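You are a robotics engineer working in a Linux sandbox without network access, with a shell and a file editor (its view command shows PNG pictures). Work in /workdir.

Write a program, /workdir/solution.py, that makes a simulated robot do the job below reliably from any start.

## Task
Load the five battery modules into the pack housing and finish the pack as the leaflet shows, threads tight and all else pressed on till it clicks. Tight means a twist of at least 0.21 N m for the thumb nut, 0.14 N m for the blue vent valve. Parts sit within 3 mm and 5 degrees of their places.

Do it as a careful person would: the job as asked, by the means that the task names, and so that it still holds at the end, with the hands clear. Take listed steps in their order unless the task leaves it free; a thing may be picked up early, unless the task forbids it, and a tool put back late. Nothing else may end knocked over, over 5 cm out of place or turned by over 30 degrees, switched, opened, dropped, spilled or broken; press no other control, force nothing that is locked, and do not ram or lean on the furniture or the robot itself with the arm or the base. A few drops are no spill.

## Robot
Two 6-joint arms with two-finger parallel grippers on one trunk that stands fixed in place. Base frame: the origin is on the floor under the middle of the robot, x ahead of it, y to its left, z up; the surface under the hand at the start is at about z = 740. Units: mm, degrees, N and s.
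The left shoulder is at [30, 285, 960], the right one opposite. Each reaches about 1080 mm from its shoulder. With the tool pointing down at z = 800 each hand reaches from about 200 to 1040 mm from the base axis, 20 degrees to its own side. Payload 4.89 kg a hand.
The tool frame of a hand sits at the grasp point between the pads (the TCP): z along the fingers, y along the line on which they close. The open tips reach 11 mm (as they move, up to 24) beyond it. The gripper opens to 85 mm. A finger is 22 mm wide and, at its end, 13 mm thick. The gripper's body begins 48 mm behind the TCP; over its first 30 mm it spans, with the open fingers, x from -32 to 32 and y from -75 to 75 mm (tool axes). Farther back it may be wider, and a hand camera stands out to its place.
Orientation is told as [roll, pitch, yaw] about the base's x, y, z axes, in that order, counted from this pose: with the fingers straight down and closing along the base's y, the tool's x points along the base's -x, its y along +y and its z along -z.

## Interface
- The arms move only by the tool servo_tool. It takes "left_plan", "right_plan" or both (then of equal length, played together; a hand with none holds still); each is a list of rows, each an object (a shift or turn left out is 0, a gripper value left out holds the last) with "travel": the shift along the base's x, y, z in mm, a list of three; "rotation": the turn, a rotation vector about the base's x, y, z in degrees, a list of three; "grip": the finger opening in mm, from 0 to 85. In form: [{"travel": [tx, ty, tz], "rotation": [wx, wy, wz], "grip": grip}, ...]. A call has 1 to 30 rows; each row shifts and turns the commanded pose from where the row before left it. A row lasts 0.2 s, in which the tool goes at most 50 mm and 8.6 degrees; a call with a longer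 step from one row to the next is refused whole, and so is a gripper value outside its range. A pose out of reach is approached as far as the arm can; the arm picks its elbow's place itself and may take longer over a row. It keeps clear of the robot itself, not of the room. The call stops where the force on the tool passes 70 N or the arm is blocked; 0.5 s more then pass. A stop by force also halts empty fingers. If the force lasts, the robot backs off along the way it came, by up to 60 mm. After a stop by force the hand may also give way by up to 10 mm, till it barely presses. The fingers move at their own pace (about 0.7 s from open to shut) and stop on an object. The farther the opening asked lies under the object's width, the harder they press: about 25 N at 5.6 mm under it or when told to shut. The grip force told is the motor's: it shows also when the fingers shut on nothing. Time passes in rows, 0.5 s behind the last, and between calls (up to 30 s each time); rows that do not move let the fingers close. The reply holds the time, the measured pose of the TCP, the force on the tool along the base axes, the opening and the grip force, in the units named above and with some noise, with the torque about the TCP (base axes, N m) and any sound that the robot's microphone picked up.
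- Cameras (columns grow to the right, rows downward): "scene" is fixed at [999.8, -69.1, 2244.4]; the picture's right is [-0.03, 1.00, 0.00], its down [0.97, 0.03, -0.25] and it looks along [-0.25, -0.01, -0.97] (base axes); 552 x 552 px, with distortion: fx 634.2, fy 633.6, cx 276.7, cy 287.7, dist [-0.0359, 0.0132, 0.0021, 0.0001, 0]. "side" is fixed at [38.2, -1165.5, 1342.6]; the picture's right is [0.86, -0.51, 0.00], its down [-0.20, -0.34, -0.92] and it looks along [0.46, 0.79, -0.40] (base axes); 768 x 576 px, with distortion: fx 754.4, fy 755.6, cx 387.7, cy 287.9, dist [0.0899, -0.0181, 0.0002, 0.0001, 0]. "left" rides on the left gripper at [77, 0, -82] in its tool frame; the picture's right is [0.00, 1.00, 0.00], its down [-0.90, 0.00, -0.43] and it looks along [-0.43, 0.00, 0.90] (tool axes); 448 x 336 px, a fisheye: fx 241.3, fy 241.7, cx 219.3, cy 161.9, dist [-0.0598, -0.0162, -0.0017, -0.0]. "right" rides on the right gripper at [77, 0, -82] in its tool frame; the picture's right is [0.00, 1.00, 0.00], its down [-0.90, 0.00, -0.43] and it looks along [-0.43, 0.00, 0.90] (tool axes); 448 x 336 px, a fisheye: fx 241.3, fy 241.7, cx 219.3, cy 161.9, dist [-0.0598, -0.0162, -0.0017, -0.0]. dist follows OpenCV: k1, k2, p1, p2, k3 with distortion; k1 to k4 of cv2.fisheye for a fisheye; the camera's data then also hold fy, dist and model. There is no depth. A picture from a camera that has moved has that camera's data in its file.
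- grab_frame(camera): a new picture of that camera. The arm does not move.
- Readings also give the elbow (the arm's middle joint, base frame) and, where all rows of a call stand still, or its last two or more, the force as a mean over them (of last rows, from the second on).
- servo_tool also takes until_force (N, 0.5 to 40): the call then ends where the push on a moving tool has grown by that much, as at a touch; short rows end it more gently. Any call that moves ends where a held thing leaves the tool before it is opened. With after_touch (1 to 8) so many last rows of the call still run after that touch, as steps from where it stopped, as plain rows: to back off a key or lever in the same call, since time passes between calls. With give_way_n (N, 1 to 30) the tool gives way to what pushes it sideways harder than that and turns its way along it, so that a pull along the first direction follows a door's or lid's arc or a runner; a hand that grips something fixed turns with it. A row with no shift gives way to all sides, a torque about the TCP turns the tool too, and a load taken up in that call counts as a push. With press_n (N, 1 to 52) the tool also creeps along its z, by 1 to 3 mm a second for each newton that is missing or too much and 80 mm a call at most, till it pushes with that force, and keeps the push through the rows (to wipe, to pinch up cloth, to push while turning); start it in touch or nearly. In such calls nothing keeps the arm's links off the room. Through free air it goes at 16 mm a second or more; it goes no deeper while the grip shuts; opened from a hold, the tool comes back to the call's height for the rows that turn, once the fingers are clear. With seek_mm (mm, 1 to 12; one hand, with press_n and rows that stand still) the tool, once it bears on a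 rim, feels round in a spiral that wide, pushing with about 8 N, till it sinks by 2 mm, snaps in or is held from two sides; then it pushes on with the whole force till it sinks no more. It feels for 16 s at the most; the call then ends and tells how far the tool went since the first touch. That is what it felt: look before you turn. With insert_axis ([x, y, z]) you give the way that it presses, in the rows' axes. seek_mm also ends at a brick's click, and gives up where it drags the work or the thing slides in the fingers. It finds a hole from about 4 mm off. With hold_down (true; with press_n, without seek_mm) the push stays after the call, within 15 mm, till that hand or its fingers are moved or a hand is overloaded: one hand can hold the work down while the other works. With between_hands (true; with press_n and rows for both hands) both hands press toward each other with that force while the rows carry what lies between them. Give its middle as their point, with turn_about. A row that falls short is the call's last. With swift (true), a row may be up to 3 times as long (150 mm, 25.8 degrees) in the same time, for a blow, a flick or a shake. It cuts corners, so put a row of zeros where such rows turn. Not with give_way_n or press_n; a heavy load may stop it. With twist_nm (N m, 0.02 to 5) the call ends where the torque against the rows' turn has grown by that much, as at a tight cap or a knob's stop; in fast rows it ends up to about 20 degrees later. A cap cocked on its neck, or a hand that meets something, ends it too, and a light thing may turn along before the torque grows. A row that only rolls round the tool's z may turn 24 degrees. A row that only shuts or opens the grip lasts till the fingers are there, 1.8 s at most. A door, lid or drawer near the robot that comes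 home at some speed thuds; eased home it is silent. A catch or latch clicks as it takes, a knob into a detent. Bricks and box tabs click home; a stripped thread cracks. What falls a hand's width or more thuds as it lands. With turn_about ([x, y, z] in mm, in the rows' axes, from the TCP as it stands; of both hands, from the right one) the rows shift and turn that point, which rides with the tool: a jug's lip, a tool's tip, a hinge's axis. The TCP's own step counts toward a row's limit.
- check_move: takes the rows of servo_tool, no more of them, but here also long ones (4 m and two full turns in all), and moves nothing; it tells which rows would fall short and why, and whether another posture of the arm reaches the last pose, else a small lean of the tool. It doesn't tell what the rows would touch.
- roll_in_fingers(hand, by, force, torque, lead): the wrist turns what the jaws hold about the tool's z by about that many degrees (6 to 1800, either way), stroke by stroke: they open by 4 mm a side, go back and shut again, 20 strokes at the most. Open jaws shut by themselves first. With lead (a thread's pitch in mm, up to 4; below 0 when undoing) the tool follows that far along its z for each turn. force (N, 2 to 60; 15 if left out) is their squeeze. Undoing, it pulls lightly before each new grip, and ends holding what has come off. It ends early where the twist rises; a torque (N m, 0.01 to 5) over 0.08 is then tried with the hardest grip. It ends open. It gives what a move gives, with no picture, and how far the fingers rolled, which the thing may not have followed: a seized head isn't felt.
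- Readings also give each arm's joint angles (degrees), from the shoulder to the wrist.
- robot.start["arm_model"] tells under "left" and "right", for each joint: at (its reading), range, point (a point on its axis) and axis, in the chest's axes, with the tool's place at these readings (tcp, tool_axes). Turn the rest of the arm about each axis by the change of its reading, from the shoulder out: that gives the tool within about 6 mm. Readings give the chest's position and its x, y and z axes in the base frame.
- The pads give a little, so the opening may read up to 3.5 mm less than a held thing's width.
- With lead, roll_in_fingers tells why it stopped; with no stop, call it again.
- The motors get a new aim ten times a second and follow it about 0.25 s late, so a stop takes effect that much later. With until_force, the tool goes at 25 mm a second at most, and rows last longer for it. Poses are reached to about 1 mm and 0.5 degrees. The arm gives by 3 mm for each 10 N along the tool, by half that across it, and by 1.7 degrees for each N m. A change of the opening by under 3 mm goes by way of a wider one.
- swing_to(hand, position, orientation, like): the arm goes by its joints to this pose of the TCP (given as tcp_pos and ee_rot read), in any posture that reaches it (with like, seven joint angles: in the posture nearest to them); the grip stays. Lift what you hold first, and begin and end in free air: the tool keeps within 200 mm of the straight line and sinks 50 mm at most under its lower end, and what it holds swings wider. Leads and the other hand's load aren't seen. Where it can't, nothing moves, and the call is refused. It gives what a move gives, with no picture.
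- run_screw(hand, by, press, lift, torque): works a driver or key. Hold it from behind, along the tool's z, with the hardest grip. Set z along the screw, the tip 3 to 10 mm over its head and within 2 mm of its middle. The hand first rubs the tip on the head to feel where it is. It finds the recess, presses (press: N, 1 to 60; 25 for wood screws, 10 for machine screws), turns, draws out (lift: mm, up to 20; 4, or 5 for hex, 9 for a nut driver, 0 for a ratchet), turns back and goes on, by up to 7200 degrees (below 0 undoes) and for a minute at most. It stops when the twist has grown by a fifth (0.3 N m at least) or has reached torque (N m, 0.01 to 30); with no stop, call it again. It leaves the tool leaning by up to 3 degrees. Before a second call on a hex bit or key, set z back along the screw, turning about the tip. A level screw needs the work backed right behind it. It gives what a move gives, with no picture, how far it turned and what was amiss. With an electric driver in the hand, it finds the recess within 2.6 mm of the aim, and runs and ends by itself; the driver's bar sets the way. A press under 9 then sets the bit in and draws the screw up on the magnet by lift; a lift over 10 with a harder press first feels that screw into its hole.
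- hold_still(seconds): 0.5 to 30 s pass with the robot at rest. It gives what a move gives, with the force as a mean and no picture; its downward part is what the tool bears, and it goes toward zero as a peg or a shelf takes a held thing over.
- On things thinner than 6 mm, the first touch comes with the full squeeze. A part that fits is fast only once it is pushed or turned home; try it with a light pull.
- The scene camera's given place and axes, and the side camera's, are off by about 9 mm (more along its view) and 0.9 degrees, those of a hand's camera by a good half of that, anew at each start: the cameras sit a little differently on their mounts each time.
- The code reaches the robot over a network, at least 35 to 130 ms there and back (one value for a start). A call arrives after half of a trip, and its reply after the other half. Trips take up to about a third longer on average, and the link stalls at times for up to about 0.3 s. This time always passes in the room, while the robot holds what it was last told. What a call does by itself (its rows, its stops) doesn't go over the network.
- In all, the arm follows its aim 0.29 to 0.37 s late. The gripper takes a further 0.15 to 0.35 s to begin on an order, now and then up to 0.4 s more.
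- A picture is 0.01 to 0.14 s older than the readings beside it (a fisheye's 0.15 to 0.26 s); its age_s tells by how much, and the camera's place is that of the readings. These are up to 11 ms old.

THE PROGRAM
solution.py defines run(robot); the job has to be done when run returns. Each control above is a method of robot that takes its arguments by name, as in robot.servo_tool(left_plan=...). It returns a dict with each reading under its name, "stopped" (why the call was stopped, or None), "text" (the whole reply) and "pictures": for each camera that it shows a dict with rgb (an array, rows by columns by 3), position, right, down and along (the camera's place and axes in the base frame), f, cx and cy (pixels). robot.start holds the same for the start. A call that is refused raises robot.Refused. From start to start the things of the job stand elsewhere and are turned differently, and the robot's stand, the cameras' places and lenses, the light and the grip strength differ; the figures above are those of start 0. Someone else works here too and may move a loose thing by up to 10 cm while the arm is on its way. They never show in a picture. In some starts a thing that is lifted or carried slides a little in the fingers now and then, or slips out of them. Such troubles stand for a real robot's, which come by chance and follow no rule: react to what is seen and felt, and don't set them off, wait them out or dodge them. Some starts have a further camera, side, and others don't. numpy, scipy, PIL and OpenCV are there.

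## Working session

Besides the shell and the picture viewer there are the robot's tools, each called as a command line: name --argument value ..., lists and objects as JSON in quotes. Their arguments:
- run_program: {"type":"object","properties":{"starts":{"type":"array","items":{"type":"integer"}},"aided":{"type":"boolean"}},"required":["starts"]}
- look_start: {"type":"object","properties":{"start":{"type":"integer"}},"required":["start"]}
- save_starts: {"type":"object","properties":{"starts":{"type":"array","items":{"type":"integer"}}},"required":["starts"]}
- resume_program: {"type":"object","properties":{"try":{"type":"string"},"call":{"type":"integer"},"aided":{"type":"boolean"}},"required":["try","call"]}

Start 0 reads:
t: 0.0
left_tcp_pos: [637.8, 155.4, 1053.3]
left_ee_rot: [0.0, 0.0, 0.0]
left_force: [-0.3, -0.4, 0.6]
left_moment: [-0.01, 0.01, -0.02]
left_grip_width: 85.1
left_grasp_force: 0.1
left_joint angles: [12.4, 18.5, 0.0, 81.5, 100.0, 90.0, 12.4]
left_elbow: [190.9, 383.6, 1363.9]
right_tcp_pos: [517.4, -296.7, 1040.2]
right_ee_rot: [0.0, 0.0, 0.0]
right_force: [0.1, 0.3, 0.7]
right_moment: [0.0, 0.01, 0.03]
right_grip_width: 85.2
right_grasp_force: 0.0
right_joint angles: [-1.3, -3.3, 0.0, 108.3, 105.1, 90.0, -1.3]
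right_elbow: [35.4, -410.8, 1383.6]
chest position: [-0.0, 0.0, 960.1]
chest axes: [[1.0, 0.0, 0.0], [0.0, 1.0, 0.0], [0.0, 0.0, 1.0]]
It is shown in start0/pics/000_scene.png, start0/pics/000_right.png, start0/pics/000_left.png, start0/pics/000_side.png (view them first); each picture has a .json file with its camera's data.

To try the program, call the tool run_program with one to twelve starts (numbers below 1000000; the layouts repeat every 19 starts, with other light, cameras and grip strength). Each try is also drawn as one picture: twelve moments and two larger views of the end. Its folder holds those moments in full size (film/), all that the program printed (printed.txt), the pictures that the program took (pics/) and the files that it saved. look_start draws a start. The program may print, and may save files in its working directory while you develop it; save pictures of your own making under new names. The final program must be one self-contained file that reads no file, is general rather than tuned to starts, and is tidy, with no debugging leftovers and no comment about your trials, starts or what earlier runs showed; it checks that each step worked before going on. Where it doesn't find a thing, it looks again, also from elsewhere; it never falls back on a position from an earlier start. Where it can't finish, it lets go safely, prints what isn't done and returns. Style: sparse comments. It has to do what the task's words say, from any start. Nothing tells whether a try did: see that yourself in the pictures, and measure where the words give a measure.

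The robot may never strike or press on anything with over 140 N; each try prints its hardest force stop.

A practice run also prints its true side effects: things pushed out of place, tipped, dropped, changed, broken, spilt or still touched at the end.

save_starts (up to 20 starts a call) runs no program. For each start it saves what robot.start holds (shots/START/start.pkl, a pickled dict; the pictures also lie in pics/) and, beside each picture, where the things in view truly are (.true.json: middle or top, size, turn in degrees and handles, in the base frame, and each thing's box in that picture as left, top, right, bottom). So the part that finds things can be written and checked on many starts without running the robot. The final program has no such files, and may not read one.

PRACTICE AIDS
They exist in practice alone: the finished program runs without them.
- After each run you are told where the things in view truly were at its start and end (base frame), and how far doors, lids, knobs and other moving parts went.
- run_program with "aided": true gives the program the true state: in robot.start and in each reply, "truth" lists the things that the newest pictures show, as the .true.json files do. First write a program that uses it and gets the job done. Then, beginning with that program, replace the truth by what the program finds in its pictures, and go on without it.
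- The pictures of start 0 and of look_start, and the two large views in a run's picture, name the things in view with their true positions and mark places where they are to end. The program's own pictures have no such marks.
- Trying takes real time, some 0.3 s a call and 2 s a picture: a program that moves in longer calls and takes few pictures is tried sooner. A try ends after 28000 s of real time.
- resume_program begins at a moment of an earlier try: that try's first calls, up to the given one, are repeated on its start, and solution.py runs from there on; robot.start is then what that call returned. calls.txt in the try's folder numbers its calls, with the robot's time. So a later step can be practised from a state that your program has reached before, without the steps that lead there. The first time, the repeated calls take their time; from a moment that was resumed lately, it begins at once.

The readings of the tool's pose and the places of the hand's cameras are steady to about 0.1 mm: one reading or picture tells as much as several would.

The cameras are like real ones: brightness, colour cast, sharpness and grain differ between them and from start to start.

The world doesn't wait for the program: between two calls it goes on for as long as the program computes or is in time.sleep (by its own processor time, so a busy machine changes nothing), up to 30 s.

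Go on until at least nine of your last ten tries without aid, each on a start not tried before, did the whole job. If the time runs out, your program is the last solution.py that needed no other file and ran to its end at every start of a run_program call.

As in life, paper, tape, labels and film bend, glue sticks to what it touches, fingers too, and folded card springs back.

```bash
cd /workdir; ls -laR . | head -60; nproc; free -g; python3 -c "import cv2, numpy, scipy; print(cv2.__version__, numpy.__version__, scipy.__version__)"
```

```text
.:
total 16
drwxr-xr-x  4 agent agent 4096 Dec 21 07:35 .
drwxr-xr-x 22 root  root  4096 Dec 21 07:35 ..
drwxr-xr-x  2 agent agent 4096 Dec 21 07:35 pics
drwxr-xr-x  3 agent agent 4096 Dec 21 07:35 start0

./pics:
total 8
drwxr-xr-x 2 agent agent 4096 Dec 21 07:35 .
drwxr-xr-x 4 agent agent 4096 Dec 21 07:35 ..

./start0:
total 12
drwxr-xr-x 3 agent agent 4096 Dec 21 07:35 .
drwxr-xr-x 4 agent agent 4096 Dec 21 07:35 ..
drwxr-xr-x 2 agent agent 4096 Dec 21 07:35 pics

./start0/pics:
total 1400
drwxr-xr-x 2 agent agent   4096 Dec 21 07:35 .
drwxr-xr-x 3 agent agent   4096 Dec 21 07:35 ..
-rw-r--r-- 1 agent agent    269 Jan  1  1970 000_left.json
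-rw-r--r-- 1 agent agent 226392 Jan  1  1970 000_left.png
-rw-r--r-- 1 agent agent    270 Jan  1  1970 000_right.json
-rw-r--r-- 1 agent agent 216133 Jan  1  1970 000_right.png
-rw-r--r-- 1 agent agent    274 Jan  1  1970 000_scene.json
-rw-r--r-- 1 agent agent 401513 Jan  1  1970 000_scene.png
-rw-r--r-- 1 agent agent    274 Jan  1  1970 000_side.json
-rw-r--r-- 1 agent agent 554541 Jan  1  1970 000_side.png
2
               total        used        free      shared  buff/cache   available
Mem:               3           0           3           0           0           3
Swap:              0           0           0
4.12.0 2.3.5 1.16.1
```

View /workdir/start0/pics/000_scene.png

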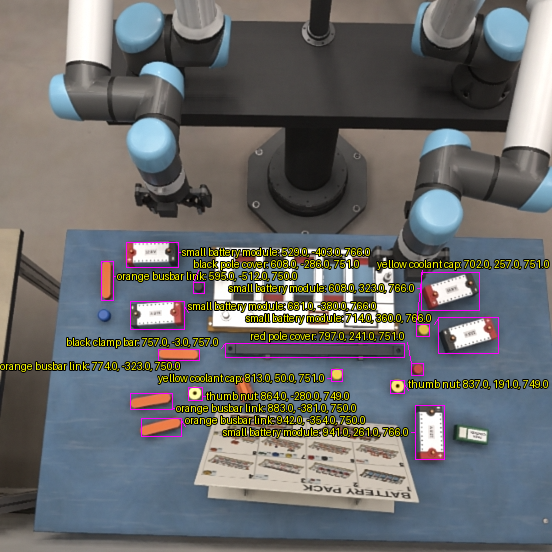

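View /workdir/start0/pics/000_right.png

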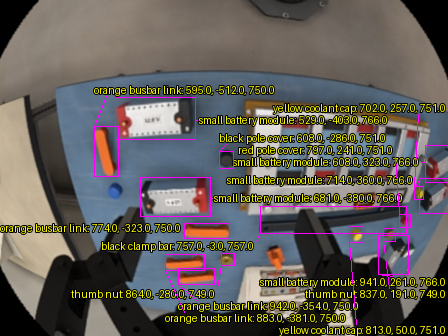

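View /workdir/start0/pics/000_left.png

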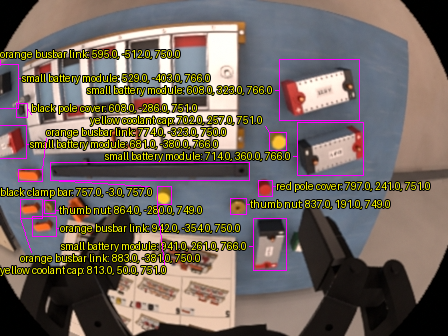

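View /workdir/start0/pics/000_side.png

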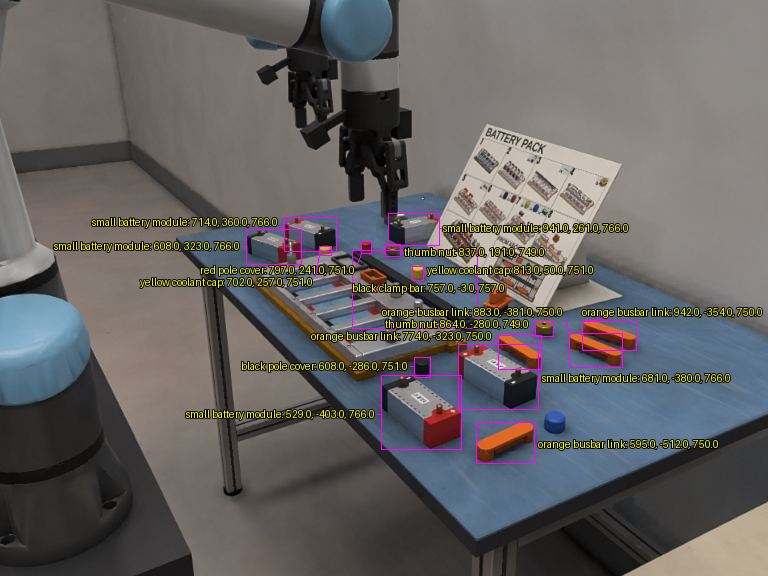

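save_starts --starts '[0,1,2,3,4,5,6,7,8,9,10,11,12,13,14,15,16,17,18]'

```text
shots/0: start.pkl, pics/000_scene.true.json, pics/000_right.true.json, pics/000_left.true.json, pics/000_side.true.json
shots/1: start.pkl, pics/000_scene.true.json, pics/000_right.true.json, pics/000_left.true.json, pics/000_side.true.json
shots/2: start.pkl, pics/000_scene.true.json, pics/000_right.true.json, pics/000_left.true.json, pics/000_side.true.json
shots/3: start.pkl, pics/000_scene.true.json, pics/000_right.true.json, pics/000_left.true.json, pics/000_side.true.json
shots/4: start.pkl, pics/000_scene.true.json, pics/000_right.true.json, pics/000_left.true.json, pics/000_side.true.json
shots/5: start.pkl, pics/000_scene.true.json, pics/000_right.true.json, pics/000_left.true.json, pics/000_side.true.json
shots/6: start.pkl, pics/000_scene.true.json, pics/000_right.true.json, pics/000_left.true.json, pics/000_side.true.json
shots/7: start.pkl, pics/000_scene.true.json, pics/000_right.true.json, pics/000_left.true.json, pics/000_side.true.json
shots/8: start.pkl, pics/000_scene.true.json, pics/000_right.true.json, pics/000_left.true.json, pics/000_side.true.json
shots/9: start.pkl, pics/000_scene.true.json, pics/000_right.true.json, pics/000_left.true.json, pics/000_side.true.json
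shots/10: start.pkl, pics/000_scene.true.json, pics/000_right.true.json, pics/000_left.true.json, pics/000_side.true.json
shots/11: start.pkl, pics/000_scene.true.json, pics/000_right.true.json, pics/000_left.true.json, pics/000_side.true.json
shots/12: start.pkl, pics/000_scene.true.json, pics/000_right.true.json, pics/000_left.true.json, pics/000_side.true.json
shots/13: start.pkl, pics/000_scene.true.json, pics/000_right.true.json, pics/000_left.true.json, pics/000_side.true.json
shots/14: start.pkl, pics/000_scene.true.json, pics/000_right.true.json, pics/000_left.true.json, pics/000_side.true.json
shots/15: start.pkl, pics/000_scene.true.json, pics/000_right.true.json, pics/000_left.true.json, pics/000_side.true.json
shots/16: start.pkl, pics/000_scene.true.json, pics/000_right.true.json, pics/000_left.true.json, pics/000_side.true.json
shots/17: start.pkl, pics/000_scene.true.json, pics/000_right.true.json, pics/000_left.true.json, pics/000_side.true.json
shots/18: start.pkl, pics/000_scene.true.json, pics/000_right.true.json, pics/000_left.true.json, pics/000_side.true.json
```

```bash
cd /workdir; cat start0/pics/*.json; ls -R shots | head -40; cat shots/0/pics/*scene*.true.json
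```

```text
{"position": [561.2, 155.2, 1134.6], "right": [0.0007, 1.0, 0.0006], "down": [0.9022, -0.0009, 0.4313], "along": [0.4313, 0.0002, -0.9022], "f": 241.3, "cx": 219.3, "cy": 161.9, "fy": 241.7, "dist": [-0.0598, -0.0162, -0.0017, -0.0], "model": "fisheye", "age_s": 0.233}{"position": [439.8, -297.0, 1122.3], "right": [0.0008, 1.0, 0.0012], "down": [0.9023, -0.0013, 0.4311], "along": [0.4311, 0.0007, -0.9023], "f": 241.3, "cx": 219.3, "cy": 161.9, "fy": 241.7, "dist": [-0.0598, -0.0162, -0.0017, -0.0], "model": "fisheye", "age_s": 0.226}{"position": [999.8, -69.1, 2244.4], "right": [-0.0287, 0.9996, 0.0], "down": [0.9689, 0.0278, -0.2457], "along": [-0.2456, -0.0071, -0.9693], "f": 634.2, "cx": 276.7, "cy": 287.7, "fy": 633.6, "dist": [-0.0359, 0.0132, 0.0021, 0.0001, 0], "model": "radial", "age_s": 0.028}{"position": [38.2, -1165.5, 1342.6], "right": [0.8627, -0.5057, 0.0], "down": [-0.2003, -0.3416, -0.9183], "along": [0.4644, 0.7922, -0.396], "f": 754.4, "cx": 387.7, "cy": 287.9, "fy": 755.6, "dist": [0.0899, -0.0181, 0.0002, 0.0001, 0], "model": "radial", "age_s": 0.043}shots:
0
1
10
11
12
13
14
15
16
17
18
2
3
4
5
6
7
8
9

shots/0:
pics
start.pkl

shots/0/pics:
000_left.json
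000_left.png
000_left.true.json
000_right.json
000_right.png
000_right.true.json
000_scene.json
000_scene.png
000_scene.true.json
000_side.json
000_side.png
000_side.true.json

shots/1:
{"time_s": 0.0, "things": [{"name": "small battery module", "centre": [608.0, 323.0, 766.0], "size": [52.0, 120.0, 53.0], "yaw": 19.0, "tilt": 0, "foot_top_z": [740.0, 793.0], "box": [421, 272, 479, 310]}, {"name": "small battery module", "centre": [941.0, 261.0, 766.0], "size": [52.0, 120.0, 53.0], "yaw": 90.0, "tilt": 0, "foot_top_z": [740.0, 793.0], "box": [415, 405, 444, 459]}, {"name": "small battery module", "centre": [714.0, 360.0, 766.0], "size": [52.0, 120.0, 53.0], "yaw": -163.0, "tilt": 0, "foot_top_z": [740.0, 793.0], "box": [438, 317, 498, 353]}, {"name": "small battery module", "centre": [529.0, -403.0, 766.0], "size": [52.0, 120.0, 53.0], "yaw": 3.0, "tilt": 0, "foot_top_z": [740.0, 793.0], "box": [126, 242, 178, 267]}, {"name": "small battery module", "centre": [681.0, -380.0, 766.0], "size": [52.0, 120.0, 53.0], "yaw": -175.0, "tilt": 0, "foot_top_z": [740.0, 793.0], "box": [130, 301, 184, 329]}, {"name": "black clamp bar", "centre": [757.0, -3.0, 757.0], "size": [420.0, 24.0, 10.0], "yaw": -89.0, "tilt": 0, "foot_top_z": [752.0, 762.0], "box": [225, 343, 404, 357]}, {"name": "thumb nut", "centre": [837.0, 191.0, 749.0], "size": [30.0, 30.0, 19.0], "yaw": 87.0, "tilt": 0, "foot_top_z": [740.0, 759.0], "box": [390, 380, 404, 393]}, {"name": "thumb nut", "centre": [864.0, -280.0, 749.0], "size": [30.0, 30.0, 19.0], "yaw": 38.0, "tilt": 0, "foot_top_z": [740.0, 759.0], "box": [188, 387, 202, 400]}, {"name": "orange busbar link", "centre": [595.0, -512.0, 750.0], "size": [94.0, 22.0, 20.0], "yaw": 4.0, "tilt": 0, "foot_top_z": [740.0, 760.0], "box": [101, 261, 113, 300]}, {"name":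 "orange busbar link", "centre": [774.0, -323.0, 750.0], "size": [94.0, 22.0, 20.0], "yaw": 90.0, "tilt": 0, "foot_top_z": [740.0, 760.0], "box": [158, 349, 199, 360]}, {"name": "orange busbar link", "centre": [942.0, -354.0, 750.0], "size": [94.0, 22.0, 20.0], "yaw": 105.0, "tilt": 0, "foot_top_z": [740.0, 760.0], "box": [141, 418, 181, 436]}, {"name": "orange busbar link", "centre": [883.0, -381.0, 750.0], "size": [94.0, 22.0, 20.0], "yaw": 101.0, "tilt": 0, "foot_top_z": [740.0, 760.0], "box": [130, 393, 172, 409]}, {"name": "red pole cover", "centre": [797.0, 241.0, 751.0], "size": [24.0, 23.0, 22.0], "yaw": 113.0, "tilt": 0, "foot_top_z": [740.0, 762.0], "box": [411, 363, 423, 375]}, {"name": "black pole cover", "centre": [608.0, -286.0, 751.0], "size": [24.0, 23.0, 22.0], "yaw": -19.0, "tilt": 0, "foot_top_z": [740.0, 762.0], "box": [193, 282, 204, 293]}, {"name": "yellow coolant cap", "centre": [702.0, 257.0, 751.0], "size": [25.0, 24.0, 23.0], "yaw": 168.0, "tilt": 0, "foot_top_z": [740.0, 763.0], "box": [416, 324, 429, 336]}, {"name": "yellow coolant cap", "centre": [813.0, 50.0, 751.0], "size": [25.0, 24.0, 23.0], "yaw": 19.0, "tilt": 0, "foot_top_z": [740.0, 763.0], "box": [331, 369, 342, 381]}]}
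```

```bash
cd /workdir; python3 -c "
import pickle, json
s=pickle.load(open('shots/0/start.pkl','rb'))
for k,v in s.items():
    if k=='pictures':
        for c,p in v.items(): print(c,{a:(b.shape if a=='rgb' else b) for a,b in p.items()})
    else: print(k,':',v)
"
python3 - <<'E'
import cv2, numpy as np
ims=[cv2.imread(f'/workdir/shots/{i}/pics/000_scene.png') for i in range(19)]
print([i.shape for i in ims])
im=ims[0][200:540,30:552]
cv2.imwrite('/workdir/pics/a.png',cv2.resize(im,None,fx=3,fy=3,interpolation=cv2.INTER_CUBIC))
im=cv2.imread('/workdir/shots/0/pics/000_side.png')[100:480,220:660]
cv2.imwrite('/workdir/pics/b.png',cv2.resize(im,None,fx=3,fy=3,interpolation=cv2.INTER_CUBIC))
E
```

```text
stopped : None
text : t: 0.0
left_tcp_pos: [637.8, 155.4, 1053.3]
left_ee_rot: [0.0, 0.0, 0.0]
left_force: [-0.3, -0.4, 0.6]
left_moment: [-0.01, 0.01, -0.02]
left_grip_width: 85.1
left_grasp_force: 0.1
left_joint angles: [12.4, 18.5, 0.0, 81.5, 100.0, 90.0, 12.4]
left_elbow: [190.9, 383.6, 1363.9]
right_tcp_pos: [517.4, -296.7, 1040.2]
right_ee_rot: [0.0, 0.0, 0.0]
right_force: [0.1, 0.3, 0.7]
right_moment: [0.0, 0.01, 0.03]
right_grip_width: 85.2
right_grasp_force: 0.0
right_joint angles: [-1.3, -3.3, 0.0, 108.3, 105.1, 90.0, -1.3]
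right_elbow: [35.4, -410.8, 1383.6]
chest position: [-0.0, 0.0, 960.1]
chest axes: [[1.0, 0.0, 0.0], [0.0, 1.0, 0.0], [0.0, 0.0, 1.0]]
t : 0.0
left_tcp_pos : [637.8, 155.4, 1053.3]
left_ee_rot : [0.0, 0.0, 0.0]
left_force : [-0.3, -0.4, 0.6]
left_moment : [-0.01, 0.01, -0.02]
left_grip_width : 85.1
left_grasp_force : 0.1
left_joint angles : [12.4, 18.5, 0.0, 81.5, 100.0, 90.0, 12.4]
left_elbow : [190.9, 383.6, 1363.9]
right_tcp_pos : [517.4, -296.7, 1040.2]
right_ee_rot : [0.0, 0.0, 0.0]
right_force : [0.1, 0.3, 0.7]
right_moment : [0.0, 0.01, 0.03]
right_grip_width : 85.2
right_grasp_force : 0.0
right_joint angles : [-1.3, -3.3, 0.0, 108.3, 105.1, 90.0, -1.3]
right_elbow : [35.4, -410.8, 1383.6]
chest position : [-0.0, 0.0, 960.1]
chest axes : [[1.0, 0.0, 0.0], [0.0, 1.0, 0.0], [0.0, 0.0, 1.0]]
scene {'position': array([ 999.8,  -69.1, 2244.4]), 'right': array([-0.0287,  0.9996,  0.    ]), 'down': array([ 0.9689,  0.0278, -0.2457]), 'along': array([-0.2456, -0.0071, -0.9693]), 'f': 634.2, 'cx': 276.7, 'cy': 287.7, 'fy': 633.6, 'dist': array([-0.0359,  0.0132,  0.0021,  0.0001,  0.    ]), 'model': 'radial', 'age_s': 0.028, 'rgb': (552, 552, 3)}
right {'position': array([ 439.8, -297. , 1122.3]), 'right': array([8.0e-04, 1.0e+00, 1.2e-03]), 'down': array([ 0.9023, -0.0013,  0.4311]), 'along': array([ 4.311e-01,  7.000e-04, -9.023e-01]), 'f': 241.3, 'cx': 219.3, 'cy': 161.9, 'fy': 241.7, 'dist': array([-0.0598, -0.0162, -0.0017, -0.    ]), 'model': 'fisheye', 'age_s': 0.226, 'rgb': (336, 448, 3)}
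left {'position': array([ 561.2,  155.2, 1134.6]), 'right': array([7.e-04, 1.e+00, 6.e-04]), 'down': array([ 9.022e-01, -9.000e-04,  4.313e-01]), 'along': array([ 4.313e-01,  2.000e-04, -9.022e-01]), 'f': 241.3, 'cx': 219.3, 'cy': 161.9, 'fy': 241.7, 'dist': array([-0.0598, -0.0162, -0.0017, -0.    ]), 'model': 'fisheye', 'age_s': 0.233, 'rgb': (336, 448, 3)}
side {'position': array([   38.2, -1165.5,  1342.6]), 'right': array([ 0.8627, -0.5057,  0.    ]), 'down': array([-0.2003, -0.3416, -0.9183]), 'along': array([ 0.4644,  0.7922, -0.396 ]), 'f': 754.4, 'cx': 387.7, 'cy': 287.9, 'fy': 755.6, 'dist': array([ 0.0899, -0.0181,  0.0002,  0.0001,  0.    ]), 'model': 'radial', 'age_s': 0.043, 'rgb': (576, 768, 3)}
arm_model : {'left': {'at': [12.42, 18.52, 0.0, 81.45, 99.99, 89.98, 12.42], 'range': [[-170.0, 170.0], [-95.0, 112.0], [0.0, 0.0], [2.0, 164.0], [-66.0, 273.0], [-170.0, 170.0], [-175.0, 175.0]], 'point': [[60.0, 420.0, 0.0], [30.3, 285.2, 0.0], [30.3, 285.2, 0.0], [190.3, 384.1, 403.0], [567.4, 301.1, 335.1], [540.1, 177.1, 335.1], [637.7, 155.5, 235.1]], 'axis': [[0.0, 0.0, -1.0], [0.2151, 0.9766, 0.0], [0.0, 0.0, 0.0], [0.2151, 0.9766, 0.0], [-0.2151, -0.9766, 0.0], [0.9766, -0.2151, 0.0002], [-0.0002, 0.0003, 1.0]], 'slides': [False, False, False, False, False, False, False], 'tcp': [637.8, 155.5, 93.1], 'tool_axes': [[-1.0, 0.0, -0.0002], [0.0, 1.0, -0.0003], [0.0002, -0.0003, -1.0]]}, 'right': {'at': [-1.33, -3.26, 0.0, 108.34, 105.09, 90.0, -1.33], 'range': [[-170.0, 170.0], [-95.0, 112.0], [0.0, 0.0], [2.0, 164.0], [-66.0, 273.0], [-170.0, 170.0], [-175.0, 175.0]], 'point': [[60.0, -420.0, 0.0], [63.2, -282.0, 0.0], [63.2, -282.0, 0.0], [36.0, -412.4, 424.3], [414.4, -421.2, 322.3], [417.4, -294.3, 322.3], [517.4, -296.6, 222.3]], 'axis': [[0.0, 0.0, 1.0],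 [0.0232, 0.9997, 0.0], [0.0, 0.0, 0.0], [0.0232, 0.9997, 0.0], [-0.0232, -0.9997, 0.0], [-0.9997, 0.0232, -0.0001], [0.0001, 0.0, -1.0]], 'slides': [False, False, False, False, False, False, False], 'tcp': [517.4, -296.6, 80.3], 'tool_axes': [[-1.0, 0.0, -0.0001], [0.0, 1.0, 0.0], [0.0001, 0.0, -1.0]]}}
[(552, 552, 3), (552, 552, 3), (552, 552, 3), (552, 552, 3), (552, 552, 3), (552, 552, 3), (552, 552, 3), (552, 552, 3), (552, 552, 3), (552, 552, 3), (552, 552, 3), (552, 552, 3), (552, 552, 3), (552, 552, 3), (552, 552, 3), (552, 552, 3), (552, 552, 3), (552, 552, 3), (552, 552, 3)]
```

View /workdir/pics/a.png

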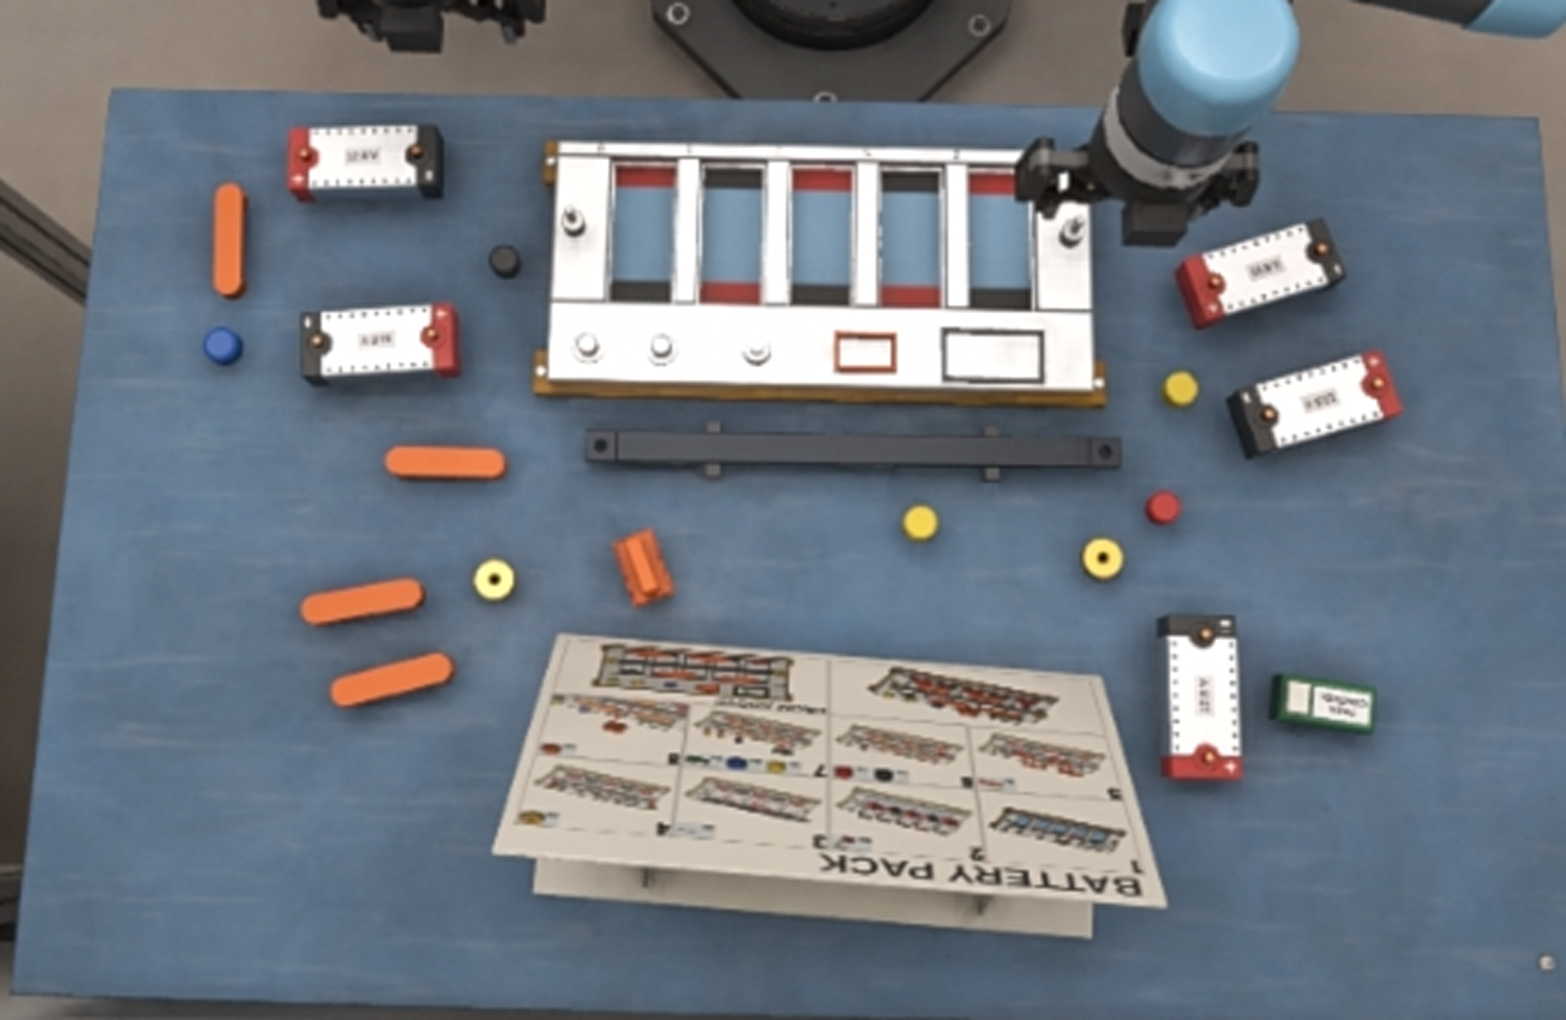

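View /workdir/pics/b.png

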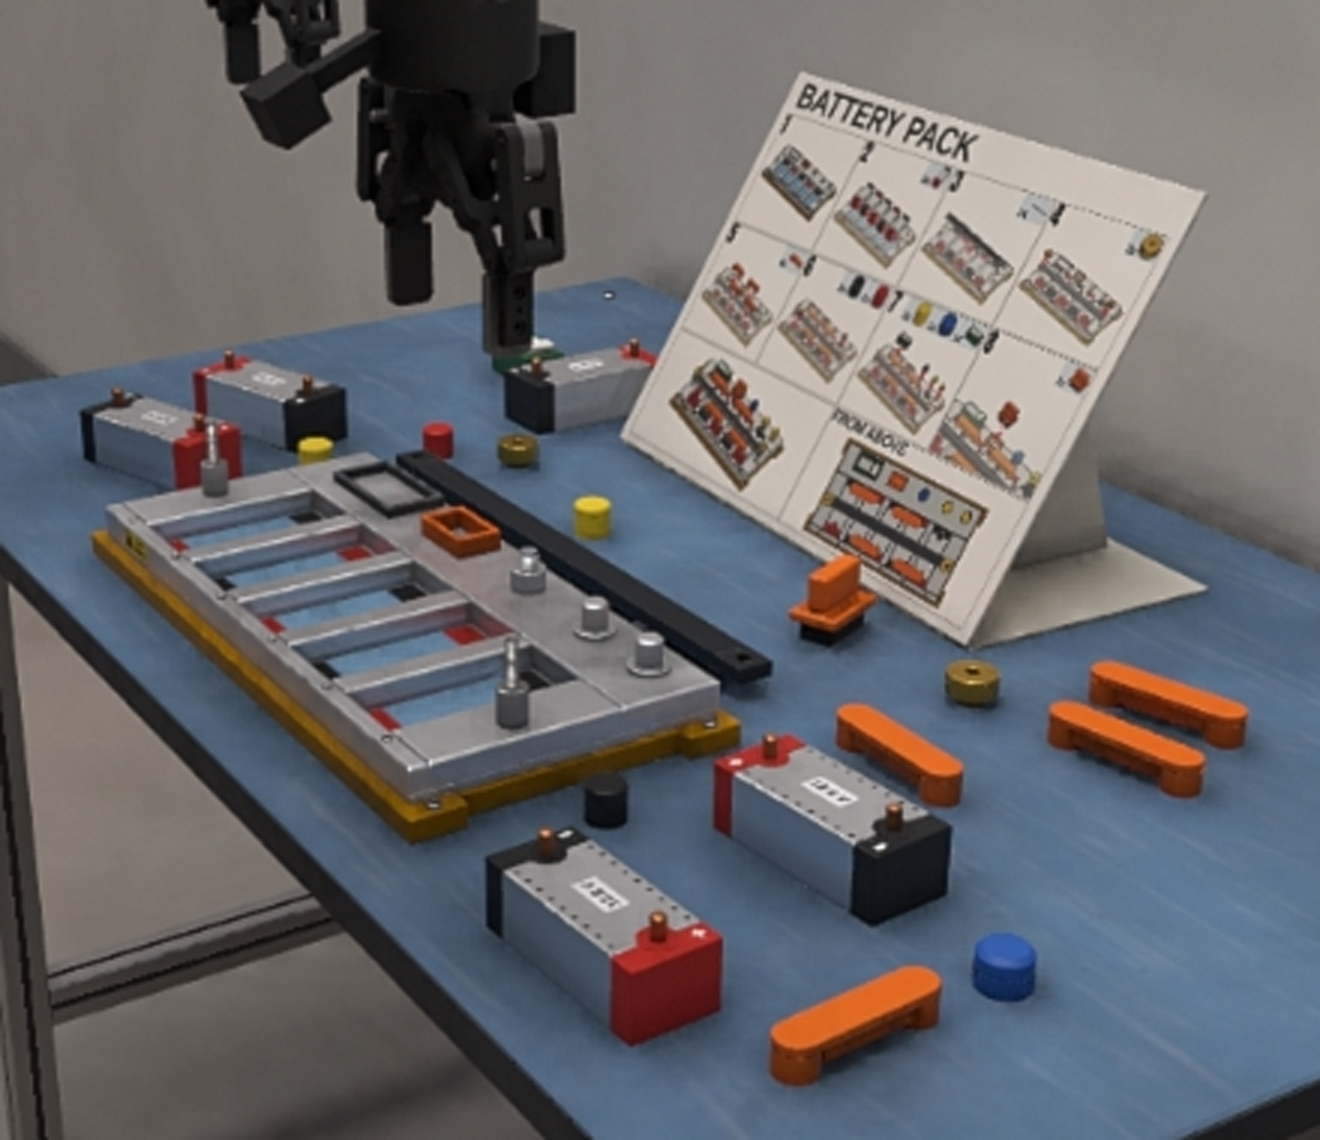

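```bash
cd /workdir; python3 - <<'E'
import cv2, numpy as np
ims=[cv2.imread(f'/workdir/shots/{i}/pics/000_scene.png') for i in range(19)]
for k in range(2):
    t=[]
    for i in range(k*10,k*10+10):
        if i<19:
            im=ims[i][150:552].copy(); cv2.putText(im,str(i),(5,25),0,0.9,(0,255,255),2)
        else: im=np.zeros_like(ims[0][150:552])
        t.append(im)
    t+= [np.zeros_like(t[0])]*2
    cv2.imwrite(f'pics/m{k}.png',np.vstack([np.hstack(t[r*3:r*3+3]) for r in range(4)]))
E
python3 - <<'E'
import json,glob,collections,pickle
for i in range(19):
    names=collections.Counter()
    seen={}
    for f in glob.glob(f'/workdir/shots/{i}/pics/*.true.json'):
        for t in json.load(open(f))['things']:
            seen[(t['name'],tuple(t.get('centre',t.get('top'))))]=t
    print(i,dict(collections.Counter(k[0] for k in seen)))
    s=pickle.load(open(f'/workdir/shots/{i}/start.pkl','rb'))
    print('   ',list(s['pictures']),s['left_tcp_pos'],s['right_tcp_pos'],s['left_ee_rot'],s['chest position'],s['pictures']['scene']['position'], set(t['foot_top_z'][0] for t in seen.values()))
E
```

```text
0 {'small battery module': 5, 'black clamp bar': 1, 'thumb nut': 2, 'orange busbar link': 4, 'red pole cover': 1, 'black pole cover': 1, 'yellow coolant cap': 2}
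    ['scene', 'right', 'left', 'side'] [637.8, 155.4, 1053.3] [517.4, -296.7, 1040.2] [0.0, 0.0, 0.0] [-0.0, 0.0, 960.1] [ 999.8  -69.1 2244.4] {752.0, 740.0}
1 {'small battery module': 5, 'black clamp bar': 1, 'thumb nut': 2, 'orange busbar link': 4, 'red pole cover': 1, 'black pole cover': 1, 'yellow coolant cap': 2}
    ['scene', 'right', 'left', 'side'] [569.3, 185.7, 1068.0] [598.1, -358.1, 1082.3] [0.0, 0.0, 0.0] [-0.1, -0.1, 959.9] [ 805.6   44.8 1890.8] {752.0, 740.0}
2 {'small battery module': 5, 'black clamp bar': 1, 'thumb nut': 2, 'orange busbar link': 4, 'red pole cover': 1, 'black pole cover': 1, 'yellow coolant cap': 2}
    ['scene', 'right', 'left', 'side'] [473.8, 24.8, 1119.6] [568.7, -481.2, 1019.1] [0.0, 0.0, 0.0] [-0.0, 0.3, 960.1] [ 417.7  -47.  1896. ] {752.0, 740.0}
3 {'small battery module': 5, 'black clamp bar': 1, 'thumb nut': 2, 'orange busbar link': 4, 'red pole cover': 1, 'black pole cover': 1, 'yellow coolant cap': 2}
    ['scene', 'right', 'left', 'side'] [530.3, 181.8, 1039.8] [673.1, -221.1, 1015.6] [0.0, 0.0, 0.0] [0.2, 0.1, 960.1] [ 279.8  135.3 2294.3] {752.0, 740.0}
4 {'small battery module': 5, 'black clamp bar': 1, 'thumb nut': 2, 'orange busbar link': 4, 'red pole cover': 1, 'black pole cover': 1, 'yellow coolant cap': 2}
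    ['scene', 'right', 'left', 'side'] [551.4, 101.2, 1076.9] [569.7, -309.0, 1084.1] [0.0, 0.0, 0.0] [-0.1, -0.0, 960.0] [ 849.6   38.4 1899.5] {752.0, 740.0}
5 {'small battery module': 5, 'black clamp bar': 1, 'thumb nut': 2, 'orange busbar link': 4, 'red pole cover': 1, 'black pole cover': 1, 'yellow coolant cap': 2}
    ['scene', 'right', 'left', 'side'] [670.8, 192.0, 1033.5] [477.2, -293.5, 1115.7] [0.0, 0.0, 0.0] [0.3, -0.0, 960.1] [ 900.9  225.5 1903.2] {752.0, 740.0}
6 {'small battery module': 5, 'black clamp bar': 1, 'thumb nut': 2, 'orange busbar link': 4, 'red pole cover': 1, 'black pole cover': 1, 'yellow coolant cap': 2}
    ['scene', 'right', 'left', 'side'] [551.6, 98.5, 1061.6] [636.5, -376.5, 1029.6] [0.0, 0.0, 0.0] [-0.0, -0.0, 960.1] [ 826.1   -5.9 2273.7] {752.0, 740.0}
7 {'small battery module': 5, 'black clamp bar': 1, 'thumb nut': 2, 'orange busbar link': 4, 'red pole cover': 1, 'black pole cover': 1, 'yellow coolant cap': 2}
    ['scene', 'right', 'left', 'side'] [524.3, 198.7, 1083.7] [583.5, -333.0, 1071.6] [0.0, 0.0, 0.0] [-0.0, -0.1, 959.8] [ 722.5  -91.5 1956.1] {752.0, 740.0}
8 {'small battery module': 5, 'black clamp bar': 1, 'thumb nut': 2, 'orange busbar link': 4, 'red pole cover': 1, 'black pole cover': 1, 'yellow coolant cap': 2}
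    ['scene', 'right', 'left', 'side'] [533.1, 173.8, 1091.8] [557.1, -356.9, 1023.4] [0.0, 0.0, 0.0] [-0.0, -0.2, 959.9] [ 347.   132.6 2273. ] {752.0, 740.0}
9 {'small battery module': 5, 'black clamp bar': 1, 'thumb nut': 2, 'orange busbar link': 4, 'red pole cover': 1, 'black pole cover': 1, 'yellow coolant cap': 2}
    ['scene', 'right', 'left', 'side'] [555.2, 268.9, 1090.8] [593.0, -314.1, 1019.6] [0.0, 0.0, 0.0] [0.1, -0.1, 960.0] [ 274.    83.3 1874.2] {752.0, 740.0}
10 {'small battery module': 5, 'black clamp bar': 1, 'thumb nut': 2, 'orange busbar link': 4, 'red pole cover': 1, 'black pole cover': 1, 'yellow coolant cap': 2}
    ['scene', 'right', 'left', 'side'] [554.8, 79.0, 1049.9] [588.0, -492.8, 1093.7] [0.0, 0.0, 0.0] [0.1, -0.0, 959.9] [ 200.2   41.2 2266.9] {752.0, 740.0}
11 {'small battery module': 5, 'black clamp bar': 1, 'thumb nut': 2, 'orange busbar link': 4, 'red pole cover': 1, 'black pole cover': 1, 'yellow coolant cap': 2}
    ['scene', 'right', 'left', 'side'] [559.3, 212.8, 1029.8] [547.6, -289.4, 1056.3] [0.0, 0.0, 0.0] [0.1, 0.0, 960.0] [ 353.8   51.2 1957.6] {752.0, 740.0}
12 {'small battery module': 5, 'black clamp bar': 1, 'thumb nut': 2, 'orange busbar link': 4, 'red pole cover': 1, 'black pole cover': 1, 'yellow coolant cap': 2}
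    ['scene', 'right', 'left', 'side'] [545.4, 129.8, 1094.3] [607.6, -262.6, 1071.5] [0.0, 0.0, 0.0] [-0.1, 0.1, 960.0] [ 492.   336.8 1847.5] {752.0, 740.0}
13 {'small battery module': 5, 'black clamp bar': 1, 'thumb nut': 2, 'orange busbar link': 4, 'red pole cover': 1, 'black pole cover': 1, 'yellow coolant cap': 2}
    ['scene', 'right', 'left', 'side'] [551.2, 101.0, 1061.3] [548.8, -301.7, 1048.5] [0.0, 0.0, 0.0] [-0.1, 0.1, 960.0] [ 995.5 -133.4 1873.3] {752.0, 740.0}
14 {'small battery module': 5, 'black clamp bar': 1, 'thumb nut': 2, 'orange busbar link': 4, 'red pole cover': 1, 'black pole cover': 1, 'yellow coolant cap': 2}
    ['scene', 'right', 'left', 'side'] [550.8, 104.1, 1119.7] [526.7, -333.4, 1119.1] [0.0, 0.0, 0.1] [0.0, 0.1, 960.2] [ 861.2   13.1 1883.4] {752.0, 740.0}
15 {'small battery module': 5, 'black clamp bar': 1, 'thumb nut': 2, 'orange busbar link': 4, 'red pole cover': 1, 'black pole cover': 1, 'yellow coolant cap': 2}
    ['scene', 'right', 'left', 'side'] [549.0, 113.3, 1089.0] [553.0, -363.3, 1115.1] [0.0, 0.0, 0.0] [0.1, 0.0, 960.1] [ 786.4    4.6 2291.2] {752.0, 740.0}
16 {'small battery module': 5, 'black clamp bar': 1, 'thumb nut': 2, 'orange busbar link': 4, 'red pole cover': 1, 'black pole cover': 1, 'yellow coolant cap': 2}
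    ['scene', 'right', 'left', 'side'] [525.7, 194.7, 1060.6] [518.8, -212.4, 1119.5] [0.0, 0.0, 0.0] [-0.2, 0.1, 959.9] [ 761.5  189.9 1907.4] {752.0, 740.0}
17 {'small battery module': 5, 'black clamp bar': 1, 'thumb nut': 2, 'orange busbar link': 4, 'red pole cover': 1, 'black pole cover': 1, 'yellow coolant cap': 2}
    ['scene', 'right', 'left', 'side'] [612.2, 279.1, 1042.4] [588.8, -281.6, 1088.4] [0.0, 0.0, 0.0] [0.2, -0.0, 959.9] [ 473.   323.8 1892.4] {752.0, 740.0}
18 {'small battery module': 5, 'black clamp bar': 1, 'thumb nut': 2, 'orange busbar link': 4, 'red pole cover': 1, 'black pole cover': 1, 'yellow coolant cap': 2}
    ['scene', 'right', 'left', 'side'] [542.0, 142.5, 1049.8] [652.7, -272.4, 1074.8] [0.0, 0.0, 0.0] [0.1, -0.0, 959.9] [ 706.8 -225.1 1965.6] {752.0, 740.0}
```

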